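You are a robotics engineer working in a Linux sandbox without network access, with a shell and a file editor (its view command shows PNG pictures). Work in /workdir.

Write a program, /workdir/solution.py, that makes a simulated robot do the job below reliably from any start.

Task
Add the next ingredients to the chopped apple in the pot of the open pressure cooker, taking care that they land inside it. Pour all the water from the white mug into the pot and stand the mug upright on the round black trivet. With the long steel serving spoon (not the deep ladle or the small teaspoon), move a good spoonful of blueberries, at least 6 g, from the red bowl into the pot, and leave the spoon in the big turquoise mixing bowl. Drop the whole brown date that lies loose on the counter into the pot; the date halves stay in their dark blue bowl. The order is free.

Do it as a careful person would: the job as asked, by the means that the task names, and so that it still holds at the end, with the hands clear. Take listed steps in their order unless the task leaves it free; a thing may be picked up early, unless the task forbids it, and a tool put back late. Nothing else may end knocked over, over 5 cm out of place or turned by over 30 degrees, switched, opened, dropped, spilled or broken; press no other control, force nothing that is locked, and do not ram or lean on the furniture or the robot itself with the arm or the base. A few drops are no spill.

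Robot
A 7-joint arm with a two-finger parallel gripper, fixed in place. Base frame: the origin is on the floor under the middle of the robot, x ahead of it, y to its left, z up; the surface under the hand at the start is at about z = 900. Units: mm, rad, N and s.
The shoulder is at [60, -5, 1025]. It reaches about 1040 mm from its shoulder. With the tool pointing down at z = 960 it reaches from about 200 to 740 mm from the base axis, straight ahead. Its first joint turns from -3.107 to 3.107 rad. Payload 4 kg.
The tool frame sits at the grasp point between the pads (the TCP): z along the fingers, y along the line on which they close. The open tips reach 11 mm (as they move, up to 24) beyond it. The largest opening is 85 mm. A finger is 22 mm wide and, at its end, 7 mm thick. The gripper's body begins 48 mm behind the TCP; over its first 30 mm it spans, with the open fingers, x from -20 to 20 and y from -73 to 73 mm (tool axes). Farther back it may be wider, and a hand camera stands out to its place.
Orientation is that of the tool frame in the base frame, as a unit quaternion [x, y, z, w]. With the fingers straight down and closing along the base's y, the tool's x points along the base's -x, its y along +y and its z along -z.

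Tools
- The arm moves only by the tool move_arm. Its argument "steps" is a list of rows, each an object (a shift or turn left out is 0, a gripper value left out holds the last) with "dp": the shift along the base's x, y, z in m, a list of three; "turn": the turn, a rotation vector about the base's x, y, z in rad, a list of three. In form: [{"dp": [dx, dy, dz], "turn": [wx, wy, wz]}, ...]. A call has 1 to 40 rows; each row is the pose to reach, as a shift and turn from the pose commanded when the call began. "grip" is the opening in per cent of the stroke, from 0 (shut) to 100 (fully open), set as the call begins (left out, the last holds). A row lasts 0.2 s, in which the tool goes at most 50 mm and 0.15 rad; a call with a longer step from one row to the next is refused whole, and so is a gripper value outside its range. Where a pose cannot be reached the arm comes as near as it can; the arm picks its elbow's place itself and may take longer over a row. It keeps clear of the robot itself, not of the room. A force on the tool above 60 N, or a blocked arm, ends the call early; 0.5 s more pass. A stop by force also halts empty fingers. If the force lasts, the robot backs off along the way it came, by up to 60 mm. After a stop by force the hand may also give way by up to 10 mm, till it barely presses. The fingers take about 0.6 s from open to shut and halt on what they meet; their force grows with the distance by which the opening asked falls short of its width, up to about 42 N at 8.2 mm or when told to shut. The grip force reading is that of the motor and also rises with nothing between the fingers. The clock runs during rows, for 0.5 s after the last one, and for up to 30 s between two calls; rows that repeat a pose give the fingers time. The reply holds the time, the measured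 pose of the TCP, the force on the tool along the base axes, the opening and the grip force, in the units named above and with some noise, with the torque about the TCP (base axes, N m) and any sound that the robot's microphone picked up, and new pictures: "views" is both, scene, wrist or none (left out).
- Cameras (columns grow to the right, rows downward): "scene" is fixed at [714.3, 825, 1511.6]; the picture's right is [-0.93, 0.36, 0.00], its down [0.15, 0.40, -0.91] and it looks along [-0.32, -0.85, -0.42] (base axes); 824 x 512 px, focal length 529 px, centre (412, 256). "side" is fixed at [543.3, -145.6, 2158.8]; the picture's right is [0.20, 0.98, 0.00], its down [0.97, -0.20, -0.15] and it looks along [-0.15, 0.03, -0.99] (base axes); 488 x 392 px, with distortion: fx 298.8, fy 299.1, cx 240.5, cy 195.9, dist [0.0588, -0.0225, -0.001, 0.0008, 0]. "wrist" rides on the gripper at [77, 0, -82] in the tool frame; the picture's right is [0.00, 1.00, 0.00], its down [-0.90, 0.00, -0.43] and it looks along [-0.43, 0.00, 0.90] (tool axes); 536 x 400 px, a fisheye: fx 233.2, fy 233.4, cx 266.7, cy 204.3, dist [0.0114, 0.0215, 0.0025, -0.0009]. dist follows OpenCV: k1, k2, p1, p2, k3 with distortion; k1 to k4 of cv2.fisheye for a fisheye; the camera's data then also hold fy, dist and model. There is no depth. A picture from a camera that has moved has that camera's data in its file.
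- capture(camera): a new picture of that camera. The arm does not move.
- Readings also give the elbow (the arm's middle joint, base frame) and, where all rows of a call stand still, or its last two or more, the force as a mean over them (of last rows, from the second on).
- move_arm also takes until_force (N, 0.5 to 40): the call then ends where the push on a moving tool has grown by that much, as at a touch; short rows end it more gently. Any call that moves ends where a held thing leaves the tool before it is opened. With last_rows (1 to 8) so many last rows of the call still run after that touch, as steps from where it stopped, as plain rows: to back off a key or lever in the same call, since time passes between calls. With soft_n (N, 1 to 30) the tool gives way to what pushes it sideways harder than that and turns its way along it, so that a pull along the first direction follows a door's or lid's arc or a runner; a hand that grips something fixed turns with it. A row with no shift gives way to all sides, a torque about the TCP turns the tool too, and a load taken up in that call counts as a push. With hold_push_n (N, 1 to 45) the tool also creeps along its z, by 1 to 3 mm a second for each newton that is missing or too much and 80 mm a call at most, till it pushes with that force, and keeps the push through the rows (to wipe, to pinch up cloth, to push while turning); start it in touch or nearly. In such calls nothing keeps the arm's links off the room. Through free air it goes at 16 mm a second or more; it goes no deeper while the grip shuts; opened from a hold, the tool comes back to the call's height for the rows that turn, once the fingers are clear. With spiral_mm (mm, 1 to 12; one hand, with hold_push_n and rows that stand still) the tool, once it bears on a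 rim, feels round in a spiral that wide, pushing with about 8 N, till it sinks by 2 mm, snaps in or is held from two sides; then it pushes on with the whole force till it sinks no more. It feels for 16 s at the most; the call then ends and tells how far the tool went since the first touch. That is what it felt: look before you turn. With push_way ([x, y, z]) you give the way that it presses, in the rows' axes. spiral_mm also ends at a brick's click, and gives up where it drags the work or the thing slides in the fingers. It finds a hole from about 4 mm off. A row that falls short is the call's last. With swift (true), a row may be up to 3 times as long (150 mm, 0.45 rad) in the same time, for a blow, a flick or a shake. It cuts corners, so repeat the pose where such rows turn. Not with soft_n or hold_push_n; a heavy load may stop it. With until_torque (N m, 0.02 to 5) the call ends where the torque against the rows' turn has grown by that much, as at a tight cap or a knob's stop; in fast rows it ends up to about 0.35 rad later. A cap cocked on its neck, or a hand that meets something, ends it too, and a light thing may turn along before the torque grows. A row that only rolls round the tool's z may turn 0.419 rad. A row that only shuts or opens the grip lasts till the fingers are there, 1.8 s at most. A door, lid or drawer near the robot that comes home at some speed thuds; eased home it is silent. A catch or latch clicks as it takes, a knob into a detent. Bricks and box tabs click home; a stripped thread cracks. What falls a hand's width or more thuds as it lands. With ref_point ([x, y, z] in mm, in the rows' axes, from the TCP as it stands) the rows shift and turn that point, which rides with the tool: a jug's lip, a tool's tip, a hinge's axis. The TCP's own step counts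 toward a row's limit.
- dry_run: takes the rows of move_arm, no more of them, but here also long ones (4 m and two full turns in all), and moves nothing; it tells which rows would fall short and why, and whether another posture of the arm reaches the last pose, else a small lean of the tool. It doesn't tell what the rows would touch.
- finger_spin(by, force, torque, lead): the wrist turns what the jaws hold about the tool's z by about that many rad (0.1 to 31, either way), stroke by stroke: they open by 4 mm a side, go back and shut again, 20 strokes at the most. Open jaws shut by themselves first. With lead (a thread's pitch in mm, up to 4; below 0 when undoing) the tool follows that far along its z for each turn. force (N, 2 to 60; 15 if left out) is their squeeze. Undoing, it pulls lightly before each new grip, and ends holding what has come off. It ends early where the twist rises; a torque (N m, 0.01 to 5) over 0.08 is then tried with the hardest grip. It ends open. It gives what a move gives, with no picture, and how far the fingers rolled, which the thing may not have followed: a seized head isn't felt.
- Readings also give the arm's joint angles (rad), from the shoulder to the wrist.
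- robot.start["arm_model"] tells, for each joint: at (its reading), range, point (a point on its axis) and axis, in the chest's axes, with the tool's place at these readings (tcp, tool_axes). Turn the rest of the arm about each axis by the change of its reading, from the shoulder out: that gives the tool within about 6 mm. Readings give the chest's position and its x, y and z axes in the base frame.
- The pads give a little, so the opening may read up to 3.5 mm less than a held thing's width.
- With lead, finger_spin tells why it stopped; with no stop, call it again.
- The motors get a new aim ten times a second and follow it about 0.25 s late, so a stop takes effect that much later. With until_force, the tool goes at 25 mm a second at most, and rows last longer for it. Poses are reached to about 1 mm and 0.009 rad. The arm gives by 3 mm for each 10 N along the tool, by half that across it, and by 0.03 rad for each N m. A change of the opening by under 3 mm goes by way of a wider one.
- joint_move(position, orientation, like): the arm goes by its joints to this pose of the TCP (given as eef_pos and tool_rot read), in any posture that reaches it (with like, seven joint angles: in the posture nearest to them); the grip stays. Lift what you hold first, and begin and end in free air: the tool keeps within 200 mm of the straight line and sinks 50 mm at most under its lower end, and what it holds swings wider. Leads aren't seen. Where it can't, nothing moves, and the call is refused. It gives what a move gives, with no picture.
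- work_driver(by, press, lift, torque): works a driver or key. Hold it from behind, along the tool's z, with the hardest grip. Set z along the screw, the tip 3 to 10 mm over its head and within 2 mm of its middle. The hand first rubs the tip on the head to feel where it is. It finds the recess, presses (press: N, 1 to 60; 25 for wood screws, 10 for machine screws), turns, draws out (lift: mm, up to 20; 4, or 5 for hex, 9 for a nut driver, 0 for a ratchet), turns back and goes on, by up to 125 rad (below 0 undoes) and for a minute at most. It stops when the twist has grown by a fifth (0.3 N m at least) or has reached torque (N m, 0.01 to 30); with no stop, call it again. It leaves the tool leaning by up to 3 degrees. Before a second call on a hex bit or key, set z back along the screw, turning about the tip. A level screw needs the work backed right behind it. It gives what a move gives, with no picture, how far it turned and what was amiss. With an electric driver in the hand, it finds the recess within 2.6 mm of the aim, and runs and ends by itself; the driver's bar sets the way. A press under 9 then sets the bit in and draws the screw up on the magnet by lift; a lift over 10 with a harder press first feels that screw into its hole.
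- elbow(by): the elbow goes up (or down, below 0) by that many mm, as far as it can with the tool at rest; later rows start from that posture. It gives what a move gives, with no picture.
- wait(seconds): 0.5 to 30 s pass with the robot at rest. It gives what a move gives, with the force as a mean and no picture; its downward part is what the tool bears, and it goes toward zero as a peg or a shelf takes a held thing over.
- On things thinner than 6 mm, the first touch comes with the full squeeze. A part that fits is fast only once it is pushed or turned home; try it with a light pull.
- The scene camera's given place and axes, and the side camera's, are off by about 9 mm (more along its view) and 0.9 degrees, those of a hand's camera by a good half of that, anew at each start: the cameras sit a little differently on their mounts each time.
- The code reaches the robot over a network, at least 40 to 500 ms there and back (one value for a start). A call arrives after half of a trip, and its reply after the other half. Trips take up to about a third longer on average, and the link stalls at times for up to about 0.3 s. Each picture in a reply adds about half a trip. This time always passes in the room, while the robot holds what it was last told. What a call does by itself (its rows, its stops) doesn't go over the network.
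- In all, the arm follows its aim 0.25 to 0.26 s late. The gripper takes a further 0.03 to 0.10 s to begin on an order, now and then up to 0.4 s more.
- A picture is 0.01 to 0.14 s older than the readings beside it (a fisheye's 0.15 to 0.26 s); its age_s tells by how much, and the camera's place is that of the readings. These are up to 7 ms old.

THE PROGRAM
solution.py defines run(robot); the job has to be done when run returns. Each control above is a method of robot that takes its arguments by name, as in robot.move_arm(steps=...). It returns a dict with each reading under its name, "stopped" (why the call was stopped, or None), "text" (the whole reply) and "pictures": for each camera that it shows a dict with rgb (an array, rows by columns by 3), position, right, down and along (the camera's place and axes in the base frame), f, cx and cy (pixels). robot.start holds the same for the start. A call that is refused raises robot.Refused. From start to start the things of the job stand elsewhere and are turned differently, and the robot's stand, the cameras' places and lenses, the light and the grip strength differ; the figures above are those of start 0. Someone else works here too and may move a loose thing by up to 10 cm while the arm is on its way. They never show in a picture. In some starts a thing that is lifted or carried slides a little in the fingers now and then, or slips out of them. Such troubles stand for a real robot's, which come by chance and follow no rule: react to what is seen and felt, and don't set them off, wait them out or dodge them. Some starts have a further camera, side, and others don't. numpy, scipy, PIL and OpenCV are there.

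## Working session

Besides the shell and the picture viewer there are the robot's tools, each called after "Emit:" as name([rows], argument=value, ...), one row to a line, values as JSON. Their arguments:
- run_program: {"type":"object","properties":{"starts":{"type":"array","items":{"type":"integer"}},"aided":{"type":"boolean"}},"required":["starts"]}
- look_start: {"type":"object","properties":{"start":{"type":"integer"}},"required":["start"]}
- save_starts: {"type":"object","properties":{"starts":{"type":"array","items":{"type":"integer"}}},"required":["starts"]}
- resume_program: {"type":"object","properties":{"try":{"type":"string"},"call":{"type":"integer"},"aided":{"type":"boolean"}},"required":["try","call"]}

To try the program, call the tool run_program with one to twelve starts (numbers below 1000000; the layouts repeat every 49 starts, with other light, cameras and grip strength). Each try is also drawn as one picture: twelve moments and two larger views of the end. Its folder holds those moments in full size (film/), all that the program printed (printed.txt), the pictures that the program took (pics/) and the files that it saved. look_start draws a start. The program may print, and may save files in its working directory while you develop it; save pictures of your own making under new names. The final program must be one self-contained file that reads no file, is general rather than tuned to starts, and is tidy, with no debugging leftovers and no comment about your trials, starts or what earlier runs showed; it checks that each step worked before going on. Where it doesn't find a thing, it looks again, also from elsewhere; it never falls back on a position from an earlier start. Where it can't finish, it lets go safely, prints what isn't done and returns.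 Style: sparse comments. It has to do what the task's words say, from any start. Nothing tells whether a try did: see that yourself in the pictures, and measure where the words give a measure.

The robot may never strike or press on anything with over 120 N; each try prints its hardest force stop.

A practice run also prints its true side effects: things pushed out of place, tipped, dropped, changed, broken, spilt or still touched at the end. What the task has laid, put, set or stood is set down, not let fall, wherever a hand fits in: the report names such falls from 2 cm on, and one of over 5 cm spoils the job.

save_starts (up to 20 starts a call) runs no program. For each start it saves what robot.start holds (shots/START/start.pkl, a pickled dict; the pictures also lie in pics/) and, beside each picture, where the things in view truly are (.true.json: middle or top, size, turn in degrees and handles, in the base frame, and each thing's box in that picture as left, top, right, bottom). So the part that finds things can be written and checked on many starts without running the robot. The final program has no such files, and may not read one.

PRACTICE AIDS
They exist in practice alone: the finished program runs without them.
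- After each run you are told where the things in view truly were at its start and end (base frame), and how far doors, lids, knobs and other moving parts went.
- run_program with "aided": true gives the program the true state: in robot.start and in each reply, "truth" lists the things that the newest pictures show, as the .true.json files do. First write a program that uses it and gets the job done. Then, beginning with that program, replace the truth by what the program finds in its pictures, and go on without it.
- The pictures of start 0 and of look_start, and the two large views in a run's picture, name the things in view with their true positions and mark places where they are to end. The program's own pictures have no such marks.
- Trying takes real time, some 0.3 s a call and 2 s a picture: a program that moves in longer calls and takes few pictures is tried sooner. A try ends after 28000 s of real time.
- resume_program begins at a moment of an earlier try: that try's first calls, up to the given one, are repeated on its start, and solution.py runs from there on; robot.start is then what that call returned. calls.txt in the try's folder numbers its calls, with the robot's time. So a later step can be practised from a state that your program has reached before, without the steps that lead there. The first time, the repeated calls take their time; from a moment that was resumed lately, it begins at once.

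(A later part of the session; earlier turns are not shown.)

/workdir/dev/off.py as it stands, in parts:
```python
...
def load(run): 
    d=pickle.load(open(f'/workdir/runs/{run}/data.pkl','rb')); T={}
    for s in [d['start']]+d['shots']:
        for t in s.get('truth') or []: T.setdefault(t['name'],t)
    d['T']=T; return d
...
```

```bash
cd /workdir; cat solution.py | sed -n 1000,1400p
```

```text
            if poses[0][0][2] > self.arm.p[2] + 2:
                self.move(poses[:1])
            self.arm.raise_elbow()
            for hop in self.arm.hops(poses[:-1]):
                self.check(self.arm.jump(*hop))
        self.move([pose], hold=1)

    def back_out(self):
        """Return along the way by which the hand came to a thing."""
        poses, self.way_in = self.way_in, []
        if poses:
            nearest = np.argmin([apart(pose, self.arm.pose) for pose in poses])
            self.move(poses[max(nearest - 1, 0)::-1], 90, hold=1)

    # looking

    def picture(self):
        held = [load_points(self.load)] if self.load else []
        self.view = View(self.robot.capture(camera='wrist')['pictures']['wrist'], self.mount, self.arm.width, held)
        return self.view

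    def sweep(self, stops):
        views = []
        for azimuth, radius, height, heading, lean in stops:
            lean = angles(self.load.grip[1])[1] if self.filled else rad(lean)
            pose = at(self.arm.shoulder + radius * flat(rad(azimuth)), COUNTER + height), tool(rad(azimuth + heading), lean)
            with suppress(NoWay, self.robot.Refused):
                if self.room.places:
                    self.travel(pose)
                else:
                    self.check(self.arm.jump(*pose))
                    self.arm.wait(0.5)
                views.append(self.picture())
        return views or [self.picture()]

    def locate(self, views, name, centre=None, reach=None):
        if centre is None:
            centre, reach = at(self.arm.shoulder, COUNTER), 950 if name == 'pot' else 800
        place = search(views, name, centre, reach, taken=self.room.tubes([name]))
        if place:
            if len(views) == 1:
                place = refine(views[0], name, place)
            finder = {'mug': mug_handle, 'pot': cooker_lid}.get(name)
            self.room.places[name] = finder(views, place) if finder else place
        return place

    def survey(self):
        """Look over the counter, calibrate the camera on these views, and locate everything."""
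        views = []
        for stops in (LOOK_ROUND, LOOK_AGAIN):
            views += self.sweep(stops)
            pot = search(views, 'pot', at(self.arm.shoulder, COUNTER), 950)
            if pot:
                a = np.degrees(self.arm.azimuth(pot.p))
                views += self.sweep([(a - 45, 450, 250, 75, 15), (a - 25, 360, 250, 0, 0), (a - 30, 420, 250, -75, 15)])
                agreeing = calibrate(views, self.mount)
                if all([self.locate(views, name) for name in SHAPES]) and agreeing > 150:
                    return
        need('pot' in self.room.places, 'the pot was not found')

    def find_propped_spoon(self):
        p = self.dropped.p
        azimuth, radius, height = self.arm.azimuth(p), gap(self.arm.shoulder, p), max(p[2] - COUNTER + 130, 210)
        views = self.sweep([(np.degrees(azimuth + side / radius), radius - back, height, 0, lean) for side, back, lean in LOOK_DOWN])
        place = propped_spoon(views, self.dropped)
        self.room.places['spoon'] = place or self.dropped._replace(p=at(p, COUNTER))
        self.dropped = place and self.dropped
        return place

    def find(self, name):
        """Look for a thing where it was last seen, then from elsewhere, and then all over the counter."""
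        if name == 'spoon' and self.dropped and self.find_propped_spoon():
            return
        for attempt in range(3):
            if attempt == 2 or name not in self.room.places:
                need(self.locate(self.sweep(LOOK_AGAIN), name), 'the %s was not found' % name)
            with suppress(NoWay):
                pose = need(self.room.viewpoint(name, self.load, self.filled), 'there is no viewpoint', NoWay).poses[0]
                self.room.tried.append(pose)
                self.travel(pose)
                if self.locate([self.picture()], name, self.room.places[name].p, 140):
                    self.room.tried.pop()
                    return
        raise Trouble('the %s was not found' % name)

    def confirm(self, name, leeway=8):
        """A thing's place in a new picture, or None if it is not where it was."""
        old = self.room.places[name]
        view = self.picture()
        new = old if old.pitch else refine(view, name, old)
        return new if new.score > 0.22 and gap(new.p, old.p) < leeway else None

    def note_slide(self):
        """Correct the grip and the way ahead if the last picture shows the load to have slid; gives how far it has."""
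        old = self.load
        new = old and old.name in RIMS and not self.on_edge() and refit(self.view, old, self.arm.pose)
        slide = np.linalg.norm(load_points(new) - load_points(old), axis=1).max() if new else 0
        if new and slide > GRASPS[old.name].play:
            self.load = new
            self.way_in[:] = [compose(compose(pose, inverse(old.grip)), new.grip) for pose in self.way_in]
        return slide

    def approach(self, name, planner):
        """Go to the start of a plan for a thing and look again from there; gives the plan's poses."""
        if name not in self.room.places:
            self.find(name)
        for _ in range(4):
            poses = need(planner(), 'there is no room at the ' + name).poses
            self.travel(poses[0], poses[1:])
            place = self.confirm(name)
            if place:
                change = compose(frame(place), inverse(frame(self.room.places[name])))
                self.room.places[name] = place
                self.way_in = [compose(change, pose) for pose in poses]
            if self.note_slide() < 25 and place and all(self.arm.posture(*pose) for pose in self.way_in):
                return self.way_in
            self.way_in = []
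            if not place:
                self.find(name)
        raise Trouble('the %s is not where it was' % name)

    # handling

    def level_spoon(self):
        """It may lie rolled on its bowl, and would then turn over in the grip. Pressing its handle's flat end sets it level."""
        plan = self.room.press_spoon()
        if plan:
            self.arm.grip(0)
            self.travel(plan.poses[0])
            self.way_in = plan.poses
            self.feel(plan.poses[1:], 5)
            self.back_out()
            self.arm.grip(SPOON_OPENING)

    def take(self, name):
        if name == 'mug' and 'trivet' not in self.room.places:
            self.find('trivet')
        self.arm.grip(GRASPS[name].opening)
        self.find(name)
        found = self.room.places[name]
        if name == 'spoon' and not found.pitch:
            self.level_spoon()
        poses = self.approach(name, getattr(self.room, 'take_' + name))
        need(name != 'spoon' or gap(found.p, self.room.places[name].p) < 15, 'the spoon was moved')
        for pose in poses[1:]:
            self.feel([pose])
            need(self.confirm(name), 'the %s was moved' % name)
            need(np.linalg.norm(self.arm.p - pose[0]) < 4, 'something is in the way at the ' + name)
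        if name == 'spoon' and not found.pitch and abs(wrap(angles(self.arm.R)[0] - self.room.places[name].yaw)) > 0.1:
            for width in (22, 18, 14.5, 11):
                self.arm.grip(width)
            raise Trouble('the spoon had to be turned first')
        for width in GRASPS[name].squeezes:
            self.arm.grip(width)
            if self.holds(name, 3.0):
                break
        need(self.holds(name), 'the %s was missed' % name)
        place = self.room.places.pop(name)
        p, R = compose(inverse(frame(place)), self.arm.pose)
        heading, lean, _ = angles(R)
        heading *= name == 'mug'
        grip = at(flat(heading) * (p @ flat(heading)), p[2]), tool(heading, lean)
        self.load, self.filled, self.way_in = Load(name, grip, grip), name == 'mug', []
        self.origin = self.origin if place.pitch else self.load_pose()
        self.move([shifted(self.arm.pose, 40 * UP)], 60, hold=1)
        if place.pitch:
            self.move([(self.arm.p + 20 * UP, rz(place.yaw) @ ry(rad(CARRY_PITCH)) @ grip[1])], 60, 0.3, hold=1)
            self.on_spoon, self.dropped = self.berries_on_spoon(), None
            self.filled = self.on_spoon > 0
        elif name in RIMS:
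            self.picture()
            self.note_slide()
        self.check_grip(10)

    def check_grip(self, sag=20):
        """Put back a mug that has sunk between the pads, or an empty spoon that sits rolled and would turn over."""
        name, (p, R), first = self.load
        rolled = name == 'spoon' and not self.filled and (abs(angles(R)[2]) > 0.05 or self.on_edge())
        if rolled or name == 'mug' and p[2] - first[0][2] > sag:
            self.put_back()
            raise Trouble('the %s sat badly between the pads' % name)

    def let_go(self):
        """Open on a load that has been set down, and lift the hand off it."""
        name, self.load, self.filled, self.way_in = self.load.name, None, False, []
        self.arm.grip(GRASPS[name].opening)
        back = -flat(angles(self.arm.R)[0]) * (name == 'mug')
        self.move([shifted(self.arm.pose, d * back + z * UP) for d, z in ((42, 8), (60, 110))], 70, hold=1)

    def put_back(self):
        """Set the load down near where it was taken, or else on what lies below it."""
        with suppress(Trouble, self.robot.Refused):
            self.back_out()
            poses = need(self.room.set_down(self.load, self.origin), 'there is no room').poses
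            if gap(self.arm.p, poses[0][0]) > 60:
                self.travel(poses[0], poses[1:])
            self.move(poses[1:], 60)
        if self.load:
            with suppress(Trouble):
                self.feel([(at(self.arm.p, COUNTER + self.load.first[0][2] - 3), self.arm.R)], 3)
                self.note_release()
                self.let_go()

    # the steps

    def brown_in_pot(self):
        return share(self.view, 'brown', self.room.places['pot'].p + APPLE_HEIGHT * UP, 60)

    def drop_date(self):
        poses = self.approach('pot', lambda: self.room.drop_date(self.load))
        before = self.brown_in_pot()
        if self.arm.move(poses[1:], 120, 0.45, hold=1):
            self.arm.grip(DATE_OPENING)
        else:
            self.arm.wait(0.6)
            need(not self.holds('date'), 'the arm was stopped')
        self.load = None
        self.back_out()
        self.picture()
        if self.brown_in_pot() < before + 0.015:
            need(not self.locate(self.sweep(LOOK_AGAIN), 'date'), 'the date missed the pot')
            print('The date does not show among the apple, but it is not on the counter.')

    def berries_on_spoon(self):
        self.picture()
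        self.note_slide()
        return count_berries(self.view, self.load_pose())

    def scoop(self):
        poses = self.approach('red bowl', lambda: self.room.scoop(self.load))
        self.check_grip()
        for part in (poses[1:3], poses[3:4]):
            self.move(part, 80, hold=1)
            need(self.confirm('red bowl', 12), 'the red bowl was moved')
        self.feel(poses[4:5])
        self.move(poses[5:], 45, 0.4, hold=1)
        self.way_in = []
        self.on_spoon = self.berries_on_spoon()
        self.filled = self.on_spoon > 0

    def spoon_berries(self):
        for _ in range(3):
            if not self.filled or self.in_pot + self.on_spoon < SPOONFUL:
                self.scoop()
        for _ in range(3):
            poses = self.approach('pot', lambda: self.room.tip_spoon(self.load))
            self.move(poses[1:3], 80)
            self.move(poses[3:], 80, 0.35, hold=4)
            self.back_out()
            left = self.berries_on_spoon()
            self.in_pot, self.on_spoon = self.in_pot + self.on_spoon - left, left
            if not left:
                break
        self.filled = False
        need(self.in_pot >= SPOONFUL, 'too few berries are in the pot')
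        print('About %d berries are in the pot.' % self.in_pot)

    def lay_spoon(self):
        poses = self.approach('mixing bowl', lambda: self.room.lay_spoon(self.load))
        for i in (1, 2):
            self.move(poses[i:i + 1], 60, hold=1)
            need(self.confirm('mixing bowl', 12), 'the mixing bowl was moved')
            self.note_slide()
        self.feel(poses[3:])
        p, R = self.load_pose()
        self.room.clutter += [(*(p + s * R[:, 0])[:2], 0, 15, (p + s * R[:, 0])[2] + 10 - COUNTER) for s in range(-134, 0, 20)]
        self.let_go()
        bare = share(self.picture(), 'teal', self.room.places['mixing bowl'].p + 15 * UP, 70)
        need(0.5 < bare < 0.93, 'the spoon is not in the mixing bowl')

    def pour_water(self):
        poses = self.approach('pot', lambda: self.room.pour(self.load))
        self.check_grip()
        self.full_weight = self.full_weight or self.arm.weigh()
        self.move(poses[1:3], 80, 0.3)
        self.move(poses[3:8], 80, 0.18)
        self.move(poses[8:], 80, 0.3)
        self.arm.wait(7)
        self.back_out()
        weight = self.arm.weigh()
        need(weight < self.full_weight - 0.5, 'the mug has not become lighter')
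        print('About %.0f g of water are poured.' % (102 * (self.full_weight - weight)))
        self.filled = False

    def stand_mug(self):
        poses = self.approach('trivet', lambda: self.room.stand_mug(self.load))
        self.move(poses[1:3], 100, hold=1)
        self.picture()
        self.note_slide()
        need(self.feel([shifted(poses[-1], -15 * UP)], 3), 'the mug did not meet the trivet')
        middle = self.room.places['trivet'].p
        showing = search([self.picture()], 'trivet', middle, 120, 0.25)
        need(not showing or gap(showing.p, middle) < 35, 'the trivet was moved')
        self.let_go()
        if not self.locate([self.picture()], 'trivet', middle, 140):
            self.find('trivet')
        top = self.room.places['trivet'].p + TRIVET_HEIGHT * UP
        mug = self.locate([self.view], 'mug', top, 140)
        need(mug and gap(mug.p, top) < 45, 'the mug does not stand on the trivet')

    def attempt(self, name, step):
        """Do a step with a thing in the hand, taking it up again if need be; true if the step worked."""
        troubles, repeats = [], 0
        while len(troubles) < 6 and repeats < 3:
            try:
                self.room.tried += self.way_in[:1]
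                if self.way_in and not self.load:
                    self.arm.grip(GRASPS[name].opening)
                self.back_out()
                if not self.load:
                    if repeats == 2:
                        self.locate(self.sweep(LOOK_AGAIN), name)
                    self.take(name)
                step()
                return True
            except (Trouble, self.robot.Refused) as trouble:
                print('Trouble:', trouble)
                troubles.append(str(trouble))
                repeats = troubles.count(str(trouble))
        self.dropped = None
        return False


def run(robot):
    cook = Cook(robot)
    jobs = {'date': [(cook.drop_date, 'drop the date into the pot')],
            'spoon': [(cook.spoon_berries, 'spoon blueberries into the pot'), (cook.lay_spoon, 'leave the spoon in the mixing bowl')],
            'mug': [(cook.pour_water, 'pour the water into the pot'), (cook.stand_mug, 'stand the mug on the trivet')]}
    try:
        cook.survey()
        for name, steps in 2 * list(jobs.items()):
            while steps and cook.attempt(name, steps[0][0]):
                steps.pop(0)
            if cook.load:
                cook.put_back()
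        cook.back_out()
    except (Trouble, robot.Refused) as trouble:
        print('Trouble:', trouble)
    left = [what for steps in jobs.values() for _, what in steps]
    print('Not done: ' + '; '.join(left) if left else 'All done.')
```

```bash
cd /workdir; cat dev/simall.sh; sed -n 1,120p dev/sim.py; nproc
```

```text
# simall.sh seed
cd /workdir; export OMP_NUM_THREADS=1 OPENBLAS_NUM_THREADS=1
python3 dev/sim.py 0 24 ${1:-0} > /tmp/sa.txt 2>&1 & python3 dev/sim.py 25 48 ${1:-0} > /tmp/sb.txt 2>&1; wait; cat /tmp/sa.txt /tmp/sb.txt | grep -v "^Trouble" | sed -E 's/ +/ /g' > /tmp/sim_${1:-0}.txt
# offline kinematic run of the whole job with true places: python3 dev/sim.py first last [shake] [v]
import sys
exec(open('/workdir/dev/kin.py').read().split("if __name__")[0])
exec(compile(open('/workdir/dev/p5.py').read(),'p5','exec'))
import summ
from extra import extra
def truth(s): return summ.truth(s) if s<39 else extra(s)
NAMES={'mug':'mug','spoon':'serving spoon','date':'date','trivet':'trivet','mixing bowl':'mixing bowl','red bowl':'blueberry bowl','pot':'inner pot'}
class Fake:
    class Refused(Exception): pass
    def __init__(s,start):
        s.start=start; s.K=Kin(start); s.q=np.array(start['joint angles']); s.w=85.; s.f=0; s.tag=''; s.H=[]; s.ev=[]; s.t=0; s.obj=None; s.calls=0; s.wob=0; s.trace=[]
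    def reply(s,text='',what=''):
        p,R,P,A=s.K.fk(s.q); s.calls+=1
        if what: s.trace.append('%s %-12s p%s %s q%s'%(what,s.tag,p.round(0),np.degrees(angles(R)).round(0),s.q.round(1)))
        return {'eef_pos':p,'tool_rot':Rotation.from_matrix(R).as_quat(),'width':s.w,'finger_force':s.f,'elbow':P[3],'joint angles':s.q,'stopped':None,'text':text,'mean force':[0,0,0]}
    def rec(s,q): s.H.append((s.tag,q,s.cook.load,round(s.w),dict(s.cook.room.places),s.cook.filled))
    def run(s,steps):
        p,R=s.K.fk(s.q)[:2]; q=s.q; out=[]
        for row in steps:
            P,Q=p+1000*np.array(row['dp']),turn(row.get('turn',[0,0,0]))@R
            a,B=s.K.fk(q)[:2]; n=int(apart((a,B),(P,Q))/25)+1
            for k in range(1,n+1): q,e=s.K.ik(q,a+(P-a)*k/n,turn(turn_of(Q@B.T)*k/n)@B,n=10)
            out.append(q)
            if e>0.004: return out,False
        return out,True
    def move_arm(s,steps,grip=None,**k):
        if grip is not None:
            s.w,s.f=grip*.85,0
            if s.obj and s.w<s.obj: s.w,s.f=s.obj,20
        qs,ok=s.run(steps); s.t+=0.2*len(qs)+1
        for q in qs[::2]+qs[-1:]: s.rec(q)
        s.q=qs[-1]
        if not ok: s.ev.append('SHORT '+s.tag)
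        return s.reply('' if ok else 'out of reach','move')
    def dry_run(s,steps):
        ok=s.run(steps)[1]
        if not ok: s.ev.append('dry '+s.tag)
        return {'text':'' if ok else 'fall short'}
    def joint_move(s,position,orientation,like=None):
        if like is None: s.ev.append('NOLIKE '+s.tag); raise s.Refused('no like')
        q,e=s.K.ik(np.array(like),np.array(position),Rotation.from_quat(orientation).as_matrix(),n=20)
        qs=np.linspace(s.q,q,9); P=np.array([s.K.fk(x)[0] for x in qs])
        if e>0.004 or q[1]<-0.28 and q[0]<0.1 or np.linalg.norm(P-np.linspace(P[0],P[-1],9),axis=1).max()>200 or P[:,2].min()<min(P[0,2],P[-1,2])-50:
            s.ev.append('r'); raise s.Refused('no way')
        for x in qs[2::2]: s.rec(x)
        if np.linalg.norm(P[0]-P[-1])<1: s.wob=max(s.wob,max(apart(s.K.fk(x)[:2],s.K.fk(q)[:2]) for x in qs))
        s.t+=1.5+abs(q-s.q).max()*1.5; s.q=q
        return s.reply('','jump')
    def elbow(s,by):
        p,R=s.K.fk(s.q)[:2]; s.ev.append('e')
        for _ in range(60):
            a,Q,P,A=s.K.fk(s.q); J=np.vstack([np.cross(A,a-P).T/1000,A.T]); n=np.linalg.svd(J)[2][-1]
            c=[s.K.ik(np.clip(s.q+0.06*k*n,*s.K.lim.T),p,R) for k in(-1,1)]; c=[(s.K.fk(q)[2][3][2],i,q) for i,(q,e) in enumerate(c) if e<0.002]
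            if not c or max(c)[0]<P[3][2]+0.3: break
            s.q=max(c)[2]; s.rec(s.q)
        s.t+=2
        return s.reply('','elbow')
    def wait(s,seconds): s.t+=seconds; return s.reply()
    def say(s,*a):
        if a[0]=='TROUBLE': s.ev.append('TROUBLE %s (%s)'%(a[1],s.tag))
    def seen(s,*a): pass
    def save(s): pass
class SimCook(Cook):
    def picture(s): s.view=None
    def locate(s,views,name,centre=None,reach=None):
        s.room.places[name]=s.true[name]; return s.true[name]
    def survey(s):
        s.robot.tag='survey'; s.sweep(LOOK_ROUND); s.room.places['pot']=s.true['pot']
        a=np.degrees(s.arm.azimuth(s.true['pot'].p)); s.sweep([(a - 45, 450, 250, 75, 15), (a - 25, 360, 250, 0, 0), (a - 30, 420, 250, -75, 15)])
        s.room.places.update(s.true); s.homes=dict(s.true)
    def confirm(s,name,leeway=8):
        if name in s.shake and s.robot.tag.startswith('near'):
            s.true[name]=s.shake.pop(name); return None
        return s.true[name]
    def note_slide(s): return 0
    def brown_in_pot(s): return 0.1*(s.load is None)
    def berries_on_spoon(s): return 20*(s.robot.tag=='count')
    def take(s,name):
        s.robot.obj={'date':23,'spoon':10,'mug':78.8}[name]; s.robot.obj,o=None,s.robot.obj; s.arm.grip(GRASPS[name].opening); s.robot.obj=o
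        try: Cook.take(s,name)
        except Trouble as t:
            if 'turned first' in str(t):
                d=wrap(angles(s.arm.R)[0]-s.true[name].yaw); s.true[name]=s.true[name]._replace(yaw=s.true[name].yaw+d-np.sign(d)*0.08); s.robot.ev.append('nudge%+.0f'%np.degrees(d))
            raise
    def level_spoon(s):
        o=s.robot.obj; s.robot.obj=None; s.robot.ev+=['NOPRESS']*(not s.room.press_spoon()); Cook.level_spoon(s); s.robot.obj=o; s.robot.tag='near spoon'
    def feel(s,poses,force=2.5):
        if s.robot.tag=='stand': Cook.feel(s,[shifted(poses[0],15*UP)]); s.true['mug']=s.true['trivet']; return True
        return Cook.feel(s,poses)
def world(s,rng):
    T=truth(s); P={n:Place(at(T[tn]['centre'],900)-(19*flat(rad(T[tn]['yaw'])) if n=='mug' else 0),rad(T[tn]['yaw']),1) for n,tn in NAMES.items()}
    return P
RAD={'mug':60,'spoon':50,'date':25,'trivet':90,'mixing bowl':105,'red bowl':88,'pot':150}
def discs(n,pl): return [(pl.p+s*flat(pl.yaw),r) for s,r in ({'spoon':[(-125,12),(-80,12),(-40,12),(0,12),(40,12),(95,40)],'mug':[(0,42),(55,25)]}.get(n) or [(0,RAD[n])])]
def shake(P,rng,names):
    out={}
    for n in names:
        for _ in range(50):
            pl=P[n]._replace(p=P[n].p+rng.uniform(40,100)*flat(rng.uniform(0,7)),yaw=P[n].yaw+rng.uniform(-.3,.3))
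            if pl.p[0]>170+RAD[n]*.6 and all(gap(a,b)>r+q+5 for m in P if m!=n for o in (P[m],out.get(m,P[m])) for a,r in discs(n,pl) for b,q in discs(m,o)): out[n]=pl; break
    return out
def go(s,seed,verbose):
    global search,share
    rng=np.random.default_rng(seed*100+s); rb=Fake(pickle.load(open(f'/workdir/shots/{s%39}/start.pkl','rb')))
    def make(robot):
        c=SimCook(robot); c.true=world(s,rng); c.shake=shake(c.true,rng,['date','spoon','mug','trivet','red bowl','mixing bowl']) if seed else {}
        W=iter([2,0]*9); c.arm.weigh=lambda:next(W); rb.cook=c; return c
    search=lambda *a:None; share=lambda *a:0.7
    out=[]; G=dict(globals()); G.update(Cook=make,Spy=lambda r:r,print=lambda *a:out.append(' '.join(map(str,a))))
    import types; types.FunctionType(run.__code__,G)(rb)
    c=rb.cook; Q=np.array([h[1] for h in rb.H]); room=Room(c.arm); link=(99,''); hand=(99,''); el=(9999,''); tilt=0
    for tag,q,ld,w,places,filled in rb.H:
        p,R,P,A=rb.K.fk(q); room.places=places; el=min(el,(P[3][2],tag))
        if not places: continue
        if filled and ld and tag=='near pot': tilt=max(tilt,np.degrees(np.arccos(min(1,(R@ld.grip[1].T)[2,2])))*(ld.name=='mug'))
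        pts=np.vstack([np.linspace(P[2],P[3],6),np.linspace(P[3],P[5],8)]); tb=room.tubes(())[1:]
        link=min(link,(min(room.clearance(pts,tb,150),pts[:,2].min()-900)-46,tag))
        if tag[:4] in('near','find','surv','leve'):
            n='spoon' if tag=='level' else tag[5:]; pts=p+carried(w,ld)@R.T; tb=room.tubes([n] if n in GRASPS else []); cl=room.clearance(pts,tb,60); hand=min(hand,(cl,tag))
2
```

```bash
cd /workdir; (nohup sh dev/simall.sh 0 > /dev/null 2>&1 &); cp solution.py dev/old/final_v2.py; grep -c DEV solution.py
```

```text
0
```

Emit:
run_program(starts=[140,125,146,141,100])

```text
start 140: the program ran to its end; ended at 415 s after 193 calls; force stops 0; side effects: none; picture: runs/044_start140/film.png
truly, at the start (base frame, mm): mug middle [423.0, -634.0, 947.0], turned -72.0 degrees; inner pot middle [832.0, -200.0, 1056.0], turned -57.0 degrees; trivet middle [440.0, -80.0, 909.0], turned -90.0 degrees; serving spoon middle [357.0, -416.0, 911.0], turned 126.0 degrees; blueberry bowl middle [530.0, 140.0, 928.0], turned -90.0 degrees; mixing bowl middle [330.0, 90.0, 943.0], turned -90.0 degrees; date middle [293.0, -237.0, 910.0], turned -131.0 degrees; spatula middle [617.0, -85.0, 927.0], turned 64.0 degrees; date bowl middle [693.0, 42.0, 919.0], turned -90.0 degrees; date half middle [703.0, 57.0, 912.0], turned 26.0 degrees; date half middle [703.0, 23.0, 912.0], turned 0.0 degrees; apple piece middle [765.0, -176.0, 1047.0], turned -58.0 degrees; apple piece middle [802.0, -145.0, 1050.0], turned -147.0 degrees; apple piece middle [791.0, -155.0, 1031.0], turned -137.0 degrees; apple piece middle [772.0, -194.0, 1025.0], turned -108.0 degrees; apple piece middle [827.0, -131.0, 1048.0], turned -123.0 degrees
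truly, at the end (base frame, mm): mug middle [455.0, -64.0, 965.0], turned 61.0 degrees; inner pot middle [832.0, -200.0, 1056.0], turned -57.0 degrees; trivet middle [440.0, -80.0, 909.0], turned -90.0 degrees; serving spoon middle [278.0, 134.0, 970.0], turned -41.0 degrees; blueberry bowl middle [530.0, 140.0, 928.0], turned -90.0 degrees; mixing bowl middle [330.0, 90.0, 943.0], turned -90.0 degrees; date middle [862.0, -191.0, 1054.0], turned -52.0 degrees; spatula middle [617.0, -85.0, 927.0], turned 64.0 degrees; pressure key middle [709.0, -236.0, 1053.0], slid to -0.0 (shut 0.0, open 2.0); steam key middle [709.0, -236.0, 1032.0], slid to -0.0 (shut 0.0, open 2.0); stop key middle [709.0, -236.0, 1004.0], slid to -0.0 (shut 0.0, open 2.0); apple piece middle [765.0, -176.0, 1047.0], turned -58.0 degrees; minutes dial middle [719.0, -275.0, 976.0], turned to 0.0 degrees (shut 0.0, open 270.0); date bowl middle [693.0, 42.0, 919.0], turned -90.0 degrees; date half middle [703.0, 23.0, 912.0], turned 0.0 degrees; apple piece middle [772.0, -194.0, 1025.0], turned -108.0 degrees
truly, parts that move: pressure key slides from 0 (shut) to 2 (open) mm: -0 at the start, -0 to -0 on the way, -0 at the end; steam key slides from 0 (shut) to 2 (open) mm: -0 at the start, -0 to -0 on the way, -0 at the end; stop key slides from 0 (shut) to 2 (open) mm: -0 at the start, -0 to -0 on the way, -0 at the end; dial turns from 0 (shut) to 355 (open) degrees: 0 at the start, 0 to 0 on the way, 0 at the end; minutes dial turns from 0 (shut) to 270 (open) degrees: 0 at the start, 0 to 0 on the way, 0 at the end; simmer key slides from 0 (shut) to 2 (open) mm: -0 at the start, -0 to -0 on the way, -0 at the end; warm key slides from 0 (shut) to 2 (open) mm: -0 at the start, -0 to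 -0 on the way, -0 at the end; start key slides from 0 (shut) to 2 (open) mm: -0 at the start, -0 to -0 on the way, -0 at the end
Trouble: the spoon had to be turned first
About 17 berries are in the pot.
About 164 g of water are poured.
All done.

start 125: the program ran to its end; ended at 607 s after 266 calls; force stops 0; side effects: none; picture: runs/044_start125/film.png
truly, at the start (base frame, mm): mug middle [422.0, -568.0, 947.0], turned 180.0 degrees; inner pot middle [782.0, -150.0, 1056.0], turned -57.0 degrees; trivet middle [390.0, -30.0, 909.0], turned -90.0 degrees; serving spoon middle [300.0, -364.0, 911.0], turned 113.0 degrees; blueberry bowl middle [480.0, 190.0, 928.0], turned -90.0 degrees; mixing bowl middle [280.0, 140.0, 943.0], turned -90.0 degrees; date middle [225.0, -33.0, 910.0], turned -41.0 degrees; pressure key middle [659.0, -186.0, 1053.0], slid to -0.0 (shut 0.0, open 2.0); steam key middle [659.0, -186.0, 1032.0], slid to -0.0 (shut 0.0, open 2.0); stop key middle [659.0, -186.0, 1004.0], slid to -0.0 (shut 0.0, open 2.0); spatula middle [567.0, -35.0, 927.0], turned 64.0 degrees; apple piece middle [715.0, -126.0, 1047.0], turned -58.0 degrees; apple piece middle [717.0, -178.0, 1040.0], turned 76.0 degrees; apple piece middle [722.0, -144.0, 1025.0], turned -108.0 degrees; apple piece middle [735.0, -176.0, 1057.0], turned 129.0 degrees; minutes dial middle [669.0, -225.0, 976.0], turned to 0.0 degrees (shut 0.0, open 270.0)
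truly, at the end (base frame, mm): mug middle [409.0, -24.0, 965.0], turned 1.0 degrees; inner pot middle [782.0, -150.0, 1056.0], turned -57.0 degrees; trivet middle [390.0, -30.0, 909.0], turned -90.0 degrees; serving spoon middle [219.0, 172.0, 970.0], turned -27.0 degrees; blueberry bowl middle [480.0, 190.0, 928.0], turned -90.0 degrees; mixing bowl middle [280.0, 140.0, 943.0], turned -90.0 degrees; date middle [818.0, -146.0, 1052.0], turned 74.0 degrees; spatula middle [567.0, -35.0, 927.0], turned 64.0 degrees; pressure key middle [659.0, -186.0, 1053.0], slid to -0.0 (shut 0.0, open 2.0); steam key middle [659.0, -186.0, 1032.0], slid to -0.0 (shut 0.0, open 2.0); stop key middle [659.0, -186.0, 1004.0], slid to -0.0 (shut 0.0, open 2.0); apple piece middle [715.0, -126.0, 1047.0], turned -58.0 degrees; minutes dial middle [669.0, -225.0, 976.0], turned to 0.0 degrees (shut 0.0, open 270.0); apple piece middle [722.0, -144.0, 1025.0], turned -108.0 degrees; apple piece middle [717.0, -178.0, 1039.0], turned 75.0 degrees; date bowl middle [643.0, 92.0, 919.0], turned -90.0 degrees
truly, parts that move: pressure key slides from 0 (shut) to 2 (open) mm: -0 at the start, -0 to -0 on the way, -0 at the end; steam key slides from 0 (shut) to 2 (open) mm: -0 at the start, -0 to -0 on the way, -0 at the end; stop key slides from 0 (shut) to 2 (open) mm: -0 at the start, -0 to -0 on the way, -0 at the end; minutes dial turns from 0 (shut) to 270 (open) degrees: 0 at the start, 0 to 0 on the way, 0 at the end; simmer key slides from 0 (shut) to 2 (open) mm: -0 at the start, -0 to -0 on the way, -0 at the end; warm key slides from 0 (shut) to 2 (open) mm: -0 at the start, -0 to -0 on the way, -0 at the end; start key slides from 0 (shut) to 2 (open) mm: -0 at the start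, -0 to -0 on the way, -0 at the end; dial turns from 0 (shut) to 355 (open) degrees: 0 at the start, 0 to 0 on the way, 0 at the end
Trouble: the spoon had to be turned first
Trouble: the spoon was moved
About 21 berries are in the pot.
About 180 g of water are poured.
All done.

start 146: the program ran to its end; ended at 391 s after 193 calls; force stops 0; side effects: none; picture: runs/044_start146/film.png
truly, at the start (base frame, mm): mug middle [407.0, -599.0, 947.0], turned 172.0 degrees; inner pot middle [832.0, -200.0, 1056.0], turned -57.0 degrees; trivet middle [440.0, -80.0, 909.0], turned -90.0 degrees; serving spoon middle [283.0, -272.0, 911.0], turned -92.0 degrees; blueberry bowl middle [573.0, 245.0, 928.0], turned -121.0 degrees; mixing bowl middle [330.0, 90.0, 943.0], turned -90.0 degrees; date middle [308.0, -106.0, 910.0], turned 164.0 degrees; spatula middle [617.0, -85.0, 927.0], turned 64.0 degrees; date bowl middle [693.0, 42.0, 919.0], turned -90.0 degrees; date half middle [703.0, 57.0, 912.0], turned 26.0 degrees; date half middle [703.0, 23.0, 912.0], turned 0.0 degrees; apple piece middle [765.0, -176.0, 1047.0], turned -58.0 degrees; apple piece middle [802.0, -145.0, 1050.0], turned -147.0 degrees; apple piece middle [791.0, -155.0, 1031.0], turned -137.0 degrees; pressure key middle [709.0, -236.0, 1053.0], slid to -0.0 (shut 0.0, open 2.0); steam key middle [709.0, -236.0, 1032.0], slid to -0.0 (shut 0.0, open 2.0)
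truly, at the end (base frame, mm): mug middle [458.0, -82.0, 965.0], turned -21.0 degrees; inner pot middle [832.0, -200.0, 1056.0], turned -57.0 degrees; trivet middle [440.0, -80.0, 909.0], turned -90.0 degrees; serving spoon middle [277.0, 135.0, 971.0], turned -41.0 degrees; blueberry bowl middle [573.0, 245.0, 928.0], turned -121.0 degrees; mixing bowl middle [330.0, 90.0, 943.0], turned -90.0 degrees; date middle [861.0, -189.0, 1055.0], turned -48.0 degrees; spatula middle [617.0, -85.0, 927.0], turned 64.0 degrees; pressure key middle [709.0, -236.0, 1053.0], slid to -0.0 (shut 0.0, open 2.0); steam key middle [709.0, -236.0, 1032.0], slid to -0.0 (shut 0.0, open 2.0); stop key middle [709.0, -236.0, 1004.0], slid to -0.0 (shut 0.0, open 2.0); apple piece middle [765.0, -176.0, 1047.0], turned -58.0 degrees; date bowl middle [693.0, 42.0, 919.0], turned -90.0 degrees; minutes dial middle [719.0, -275.0, 976.0], turned to 0.0 degrees (shut 0.0, open 270.0); date half middle [703.0, 23.0, 912.0], turned 0.0 degrees; apple piece middle [772.0, -194.0, 1025.0], turned -108.0 degrees
truly, parts that move: pressure key slides from 0 (shut) to 2 (open) mm: -0 at the start, -0 to -0 on the way, -0 at the end; steam key slides from 0 (shut) to 2 (open) mm: -0 at the start, -0 to -0 on the way, -0 at the end; stop key slides from 0 (shut) to 2 (open) mm: -0 at the start, -0 to -0 on the way, -0 at the end; dial turns from 0 (shut) to 355 (open) degrees: 0 at the start, 0 to 0 on the way, 0 at the end; minutes dial turns from 0 (shut) to 270 (open) degrees: 0 at the start, 0 to 0 on the way, 0 at the end; simmer key slides from 0 (shut) to 2 (open) mm: -0 at the start, -0 to -0 on the way, -0 at the end; warm key slides from 0 (shut) to 2 (open) mm: -0 at the start, -0 to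 -0 on the way, -0 at the end; start key slides from 0 (shut) to 2 (open) mm: -0 at the start, -0 to -0 on the way, -0 at the end
The date does not show among the apple, but it is not on the counter.
About 18 berries are in the pot.
About 155 g of water are poured.
All done.

start 141: the program ran to its end; ended at 768 s after 401 calls; force stops 0; side effects: none; picture: runs/044_start141/film.png
truly, at the start (base frame, mm): mug middle [449.0, -325.0, 947.0], turned -13.0 degrees; inner pot middle [832.0, -150.0, 1056.0], turned -57.0 degrees; trivet middle [440.0, -30.0, 909.0], turned -90.0 degrees; serving spoon middle [299.0, -294.0, 911.0], turned 98.0 degrees; blueberry bowl middle [554.0, 293.0, 928.0], turned -95.0 degrees; mixing bowl middle [330.0, 140.0, 943.0], turned -90.0 degrees; date middle [306.0, -21.0, 910.0], turned 178.0 degrees; spatula middle [617.0, -35.0, 927.0], turned 64.0 degrees; pressure key middle [709.0, -186.0, 1053.0], slid to -0.0 (shut 0.0, open 2.0); steam key middle [709.0, -186.0, 1032.0], slid to -0.0 (shut 0.0, open 2.0); stop key middle [709.0, -186.0, 1004.0], slid to -0.0 (shut 0.0, open 2.0); date bowl middle [693.0, 92.0, 919.0], turned -90.0 degrees; apple piece middle [765.0, -126.0, 1047.0], turned -58.0 degrees; date half middle [703.0, 73.0, 912.0], turned 0.0 degrees; minutes dial middle [719.0, -225.0, 976.0], turned to 0.0 degrees (shut 0.0, open 270.0); date half middle [703.0, 107.0, 912.0], turned 26.0 degrees
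truly, at the end (base frame, mm): mug middle [459.0, -20.0, 965.0], turned 15.0 degrees; inner pot middle [832.0, -150.0, 1056.0], turned -57.0 degrees; trivet middle [440.0, -30.0, 909.0], turned -90.0 degrees; serving spoon middle [273.0, 178.0, 970.0], turned -32.0 degrees; blueberry bowl middle [554.0, 293.0, 928.0], turned -95.0 degrees; mixing bowl middle [330.0, 140.0, 943.0], turned -90.0 degrees; date middle [714.0, -37.0, 910.0], turned -169.0 degrees; spatula middle [617.0, -35.0, 927.0], turned 64.0 degrees; date half middle [703.0, 73.0, 912.0], turned 0.0 degrees; date bowl middle [693.0, 92.0, 919.0], turned -90.0 degrees; apple piece middle [765.0, -126.0, 1047.0], turned -58.0 degrees; apple piece middle [790.0, -105.0, 1031.0], turned -138.0 degrees; date half middle [703.0, 107.0, 912.0], turned 26.0 degrees; apple piece middle [802.0, -95.0, 1049.0], turned -147.0 degrees; steam key middle [709.0, -186.0, 1032.0], slid to -0.0 (shut 0.0, open 2.0); stop key middle [709.0, -186.0, 1004.0], slid to -0.0 (shut 0.0, open 2.0)
truly, parts that move: pressure key slides from 0 (shut) to 2 (open) mm: -0 at the start, -0 to -0 on the way, -0 at the end; steam key slides from 0 (shut) to 2 (open) mm: -0 at the start, -0 to -0 on the way, -0 at the end; stop key slides from 0 (shut) to 2 (open) mm: -0 at the start, -0 to -0 on the way, -0 at the end; minutes dial turns from 0 (shut) to 270 (open) degrees: 0 at the start, 0 to 0 on the way, 0 at the end; simmer key slides from 0 (shut) to 2 (open) mm: -0 at the start, -0 to -0 on the way, -0 at the end; dial turns from 0 (shut) to 355 (open) degrees: 0 at the start, 0 to 0 on the way, 0 at the end; warm key slides from 0 (shut) to 2 (open) mm: -0 at the start, -0 to -0 on the way, -0 at the end; start key slides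 from 0 (shut) to 2 (open) mm: -0 at the start, -0 to -0 on the way, -0 at the end
Trouble: the date slipped out
Trouble: there is no room at the date
Trouble: there is no room at the date
Trouble: there is no room at the date
Trouble: the spoon was moved
Trouble: the spoon slipped out
Trouble: the spoon slipped out
About 16 berries are in the pot.
About 174 g of water are poured.
Trouble: there is no room at the date
Trouble: there is no room at the date
Trouble: there is no room at the date
Not done: drop the date into the pot

start 100: the program ran to its end; ended at 376 s after 163 calls; force stops 0; side effects: none; picture: runs/044_start100/film.png
truly, at the start (base frame, mm): mug middle [469.0, -568.0, 947.0], turned -56.0 degrees; inner pot middle [832.0, -150.0, 1056.0], turned -57.0 degrees; trivet middle [440.0, -30.0, 909.0], turned -90.0 degrees; serving spoon middle [266.0, -263.0, 911.0], turned -90.0 degrees; blueberry bowl middle [530.0, 190.0, 928.0], turned -90.0 degrees; mixing bowl middle [330.0, 140.0, 943.0], turned -90.0 degrees; date middle [313.0, -77.0, 910.0], turned -88.0 degrees; pressure key middle [709.0, -186.0, 1053.0], slid to -0.0 (shut 0.0, open 2.0); spatula middle [617.0, -35.0, 927.0], turned 64.0 degrees; steam key middle [709.0, -186.0, 1032.0], slid to -0.0 (shut 0.0, open 2.0); stop key middle [709.0, -186.0, 1004.0], slid to -0.0 (shut 0.0, open 2.0); apple piece middle [765.0, -126.0, 1047.0], turned -58.0 degrees; apple piece middle [767.0, -178.0, 1040.0], turned 76.0 degrees; minutes dial middle [719.0, -225.0, 976.0], turned to 0.0 degrees (shut 0.0, open 270.0); apple piece middle [785.0, -176.0, 1057.0], turned 129.0 degrees; apple piece middle [802.0, -95.0, 1050.0], turned -147.0 degrees
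truly, at the end (base frame, mm): mug middle [441.0, -12.0, 965.0], turned 86.0 degrees; inner pot middle [832.0, -150.0, 1056.0], turned -57.0 degrees; trivet middle [440.0, -30.0, 909.0], turned -90.0 degrees; serving spoon middle [273.0, 175.0, 970.0], turned -33.0 degrees; blueberry bowl middle [530.0, 190.0, 928.0], turned -90.0 degrees; mixing bowl middle [330.0, 140.0, 943.0], turned -90.0 degrees; date middle [860.0, -155.0, 1055.0], turned -45.0 degrees; spatula middle [617.0, -35.0, 927.0], turned 64.0 degrees; pressure key middle [709.0, -186.0, 1053.0], slid to -0.0 (shut 0.0, open 2.0); steam key middle [709.0, -186.0, 1032.0], slid to -0.0 (shut 0.0, open 2.0); stop key middle [709.0, -186.0, 1004.0], slid to -0.0 (shut 0.0, open 2.0); apple piece middle [765.0, -126.0, 1047.0], turned -58.0 degrees; minutes dial middle [719.0, -225.0, 976.0], turned to 0.0 degrees (shut 0.0, open 270.0); date bowl middle [693.0, 92.0, 919.0], turned -90.0 degrees; date half middle [703.0, 73.0, 912.0], turned 0.0 degrees; apple piece middle [767.0, -178.0, 1039.0], turned 75.0 degrees
truly, parts that move: pressure key slides from 0 (shut) to 2 (open) mm: -0 at the start, -0 to -0 on the way, -0 at the end; steam key slides from 0 (shut) to 2 (open) mm: -0 at the start, -0 to -0 on the way, -0 at the end; stop key slides from 0 (shut) to 2 (open) mm: -0 at the start, -0 to -0 on the way, -0 at the end; minutes dial turns from 0 (shut) to 270 (open) degrees: 0 at the start, 0 to 0 on the way, 0 at the end; simmer key slides from 0 (shut) to 2 (open) mm: -0 at the start, -0 to -0 on the way, -0 at the end; dial turns from 0 (shut) to 355 (open) degrees: 0 at the start, 0 to 0 on the way, 0 at the end; warm key slides from 0 (shut) to 2 (open) mm: -0 at the start, -0 to -0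 on the way, -0 at the end; start key slides from 0 (shut) to 2 (open) mm: -0 at the start, -0 to -0 on the way, -0 at the end
About 21 berries are in the pot.
About 192 g of water are poured.
All done.
```

```bash
cd /workdir; cat /tmp/sim_0.txt | cut -c1-150 | grep -vc "All done"; ls runs/044_start141; sed -n 1,60p runs/044_start141/calls.txt | cut -c1-200
```

```text
98
calls.txt
film
film.png
pics
printed.txt
solution.py
1 9.4 s joint_move
2 10.5 s wait
3 10.6 s capture
4 13.1 s joint_move
5 14.2 s wait
6 14.3 s capture
7 16.8 s joint_move
8 17.9 s wait
9 18.0 s capture
10 20.4 s joint_move
11 21.5 s wait
12 21.6 s capture
13 24.8 s joint_move
14 25.9 s wait
15 26.0 s capture
16 26.3 s dry_run
17 30.2 s move_arm
18 31.3 s wait
19 31.4 s capture
20 33.3 s joint_move
21 34.4 s wait
22 34.5 s capture
23 37.4 s joint_move
24 38.5 s wait
25 38.5 s capture
26 45.5 s joint_move
27 46.6 s wait
28 46.7 s capture
29 51.8 s joint_move
30 52.9 s wait
31 53.0 s capture
32 58.2 s joint_move
33 59.3 s wait
34 59.4 s capture
35 82.5 s move_arm
36 85.4 s joint_move
37 86.5 s joint_move
38 88.3 s move_arm
39 88.4 s capture
40 90.6 s move_arm
41 94.3 s joint_move
42 98.2 s joint_move
43 100.9 s joint_move
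44 103.1 s move_arm
45 103.2 s capture
46 105.3 s move_arm
47 105.4 s capture
48 107.8 s move_arm
49 107.9 s capture
50 109.7 s move_arm
51 111.7 s move_arm
52 113.7 s move_arm
53 115.8 s joint_move
54 117.7 s joint_move
55 119.0 s wait
56 120.0 s move_arm
57 122.5 s joint_move
58 124.3 s move_arm
59 124.4 s capture
60 125.4 s move_arm
```

View /workdir/runs/044_start141/film.png

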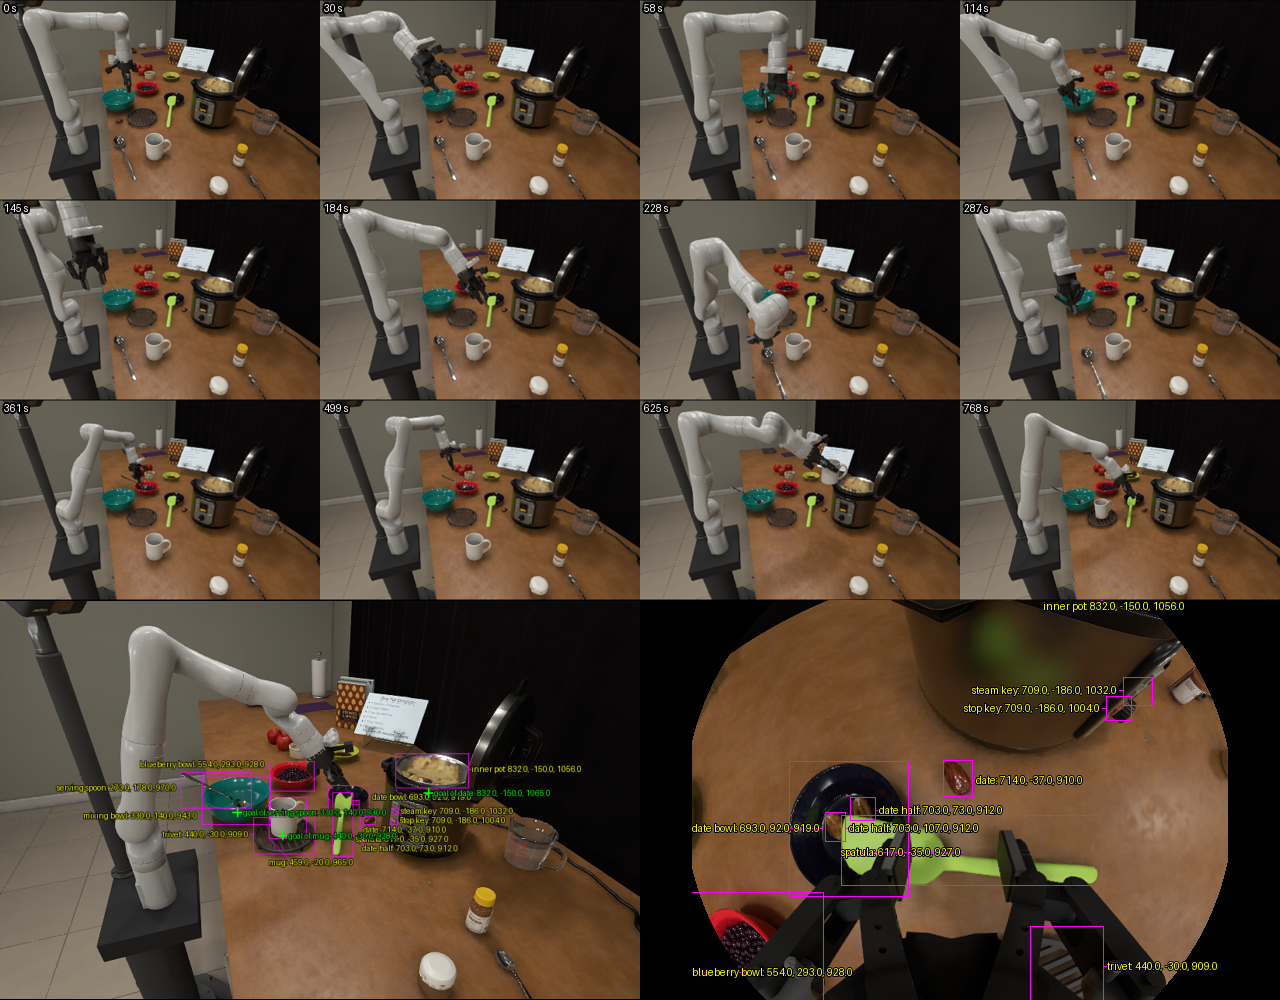

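```bash
cd /workdir; head -c 600 /tmp/sim_0.txt; grep -c "All done" /tmp/sim_0.txt; ls runs/044_start141/pics | grep wrist.png | tr '\n' ' '; python3 - <<'E'
import json,glob
for f in sorted(glob.glob('shots/0/pics/*scene*.true.json'))+sorted(glob.glob('shots/0/*.true.json')):
    d=json.load(open(f))
    for t in (d if isinstance(d,list) else d.get('things',d)):
        if any(k in str(t.get('name')) for k in ('cooker','pot','spatula','date bowl','lid')): print(t)
E
cat dev/mont.py; cat dev/off.py | head -30
```

```text
About 20 berries are in the pot.
About 204 g of water are poured.
 0 All done t300 n119 elbow 1273 pour link 88 take mug hand 28 near pot q2 -0.4 q3 0.8 q5 1.1 q6 0.5 q7 2.5 q1 1.5 w0 tilt 2 q4 0.69 r*2
About 20 berries are in the pot.
About 204 g of water are poured.
 1 All done t309 n122 elbow 1252 pour link 99 hand 17 near pot q2 -0.4 q3 1.1 q5 1.0 q6 0.6 q7 2.9 q1 1.5 w0 tilt 4 q4 0.79 r*2
About 20 berries are in the pot.
About 204 g of water are poured.
 2 All done t311 n123 elbow 1220 pour link 99 hand 17 near pot q2 -0.4 q3 1.3 q5 1.2 q6 0.5 q7 2.5 q1 1.6 w0 tilt 0 q4 0.54 r*2
About 20 49
000_wrist.png 004_wrist.png 007_wrist.png 011_wrist.png 014_wrist.png 018_wrist.png 024_wrist.png 027_wrist.png 031_wrist.png 035_wrist.png 039_wrist.png 043_wrist.png 050_wrist.png 058_wrist.png 060_wrist.png 063_wrist.png 075_wrist.png 082_wrist.png 089_wrist.png 093_wrist.png 096_wrist.png 100_wrist.png 103_wrist.png 108_wrist.png 111_wrist.png 115_wrist.png 120_wrist.png 126_wrist.png 134_wrist.png 151_wrist.png 162_wrist.png 170_wrist.png 181_wrist.png 196_wrist.png 198_wrist.png 200_wrist.png 204_wrist.png 216_wrist.png 218_wrist.png 220_wrist.png 234_wrist.png 237_wrist.png 240_wrist.png 243_wrist.png 248_wrist.png 250_wrist.png 252_wrist.png 263_wrist.png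 266_wrist.png 269_wrist.png 272_wrist.png 276_wrist.png 280_wrist.png 283_wrist.png 286_wrist.png 291_wrist.png 297_wrist.png 300_wrist.png 303_wrist.png 306_wrist.png 311_wrist.png 313_wrist.png 315_wrist.png 319_wrist.png 322_wrist.png 325_wrist.png 327_wrist.png 330_wrist.png 333_wrist.png 338_wrist.png 343_wrist.png 345_wrist.png 347_wrist.png 351_wrist.png 357_wrist.png 362_wrist.png 364_wrist.png 366_wrist.png 369_wrist.png 374_wrist.png 388_wrist.png 390_wrist.png 393_wrist.png 396_wrist.png 406_wrist.png 409_wrist.png 415_wrist.png 418_wrist.png 421_wrist.png 425_wrist.png 428_wrist.png 432_wrist.png 435_wrist.png 438_wrist.png 443_wrist.png 448_wrist.png {'name': 'inner pot', 'centre': [782.0, -150.0, 1056.0], 'size': [199.0, 199.0, 137.0], 'yaw': -57.0, 'tilt': 0, 'foot_top_z': [988.0, 1125.0], 'box': [127, 219, 243, 265]}
{'name': 'spatula', 'centre': [567.0, -35.0, 927.0], 'size': [278.0, 54.0, 9.0], 'yaw': 64.0, 'tilt': 10, 'foot_top_z': [899.0, 956.0], 'box': [288, 310, 342, 370]}
import sys,cv2,numpy as np
def mont(ims,out,cols=3,scale=1.0,labels=None):
    ims=[cv2.imread(i) if isinstance(i,str) else i for i in ims]
    ims=[cv2.cvtColor(i,cv2.COLOR_GRAY2BGR) if i.ndim==2 else i for i in ims]
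    if scale!=1: ims=[cv2.resize(i,None,fx=scale,fy=scale,interpolation=cv2.INTER_AREA if scale<1 else cv2.INTER_CUBIC) for i in ims]
    h,w=max(i.shape[0] for i in ims),max(i.shape[1] for i in ims)
    rows=(len(ims)+cols-1)//cols
    M=np.zeros((h*rows,w*cols,3),np.uint8)
    for j,i in enumerate(ims):
        M[j//cols*h:j//cols*h+i.shape[0],j%cols*w:j%cols*w+i.shape[1]]=i
        if labels: cv2.putText(M,str(labels[j]),(j%cols*w+3,j//cols*h+14),0,0.45,(0,255,255),1)
    cv2.imwrite(out,M)
if __name__=='__main__':
    import os
    mont(sys.argv[4:],sys.argv[1],int(sys.argv[2]),float(sys.argv[3]),[os.path.basename(f)[:-4] for f in sys.argv[4:]])
import sys,pickle,glob,time; sys.path.insert(0,'/workdir/dev')
from mont import mont
import os
for f in ['p0','p1','p2','p3','p4']:
    if os.path.exists(f'/workdir/dev/{f}.py'): exec(compile(open(f'/workdir/dev/{f}.py').read(),f,'exec'))
np.set_printoptions(precision=2,suppress=True,linewidth=170)
def load(run): 
    d=pickle.load(open(f'/workdir/runs/{run}/data.pkl','rb')); T={}
    for s in [d['start']]+d['shots']:
        for t in s.get('truth') or []: T.setdefault(t['name'],t)
    d['T']=T; return d
def bgr(rgb): return np.ascontiguousarray(np.clip(rgb,0,255).astype('u1')[...,::-1])
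S4=[0,2,5,6,7,9,14,27,31,37]
```

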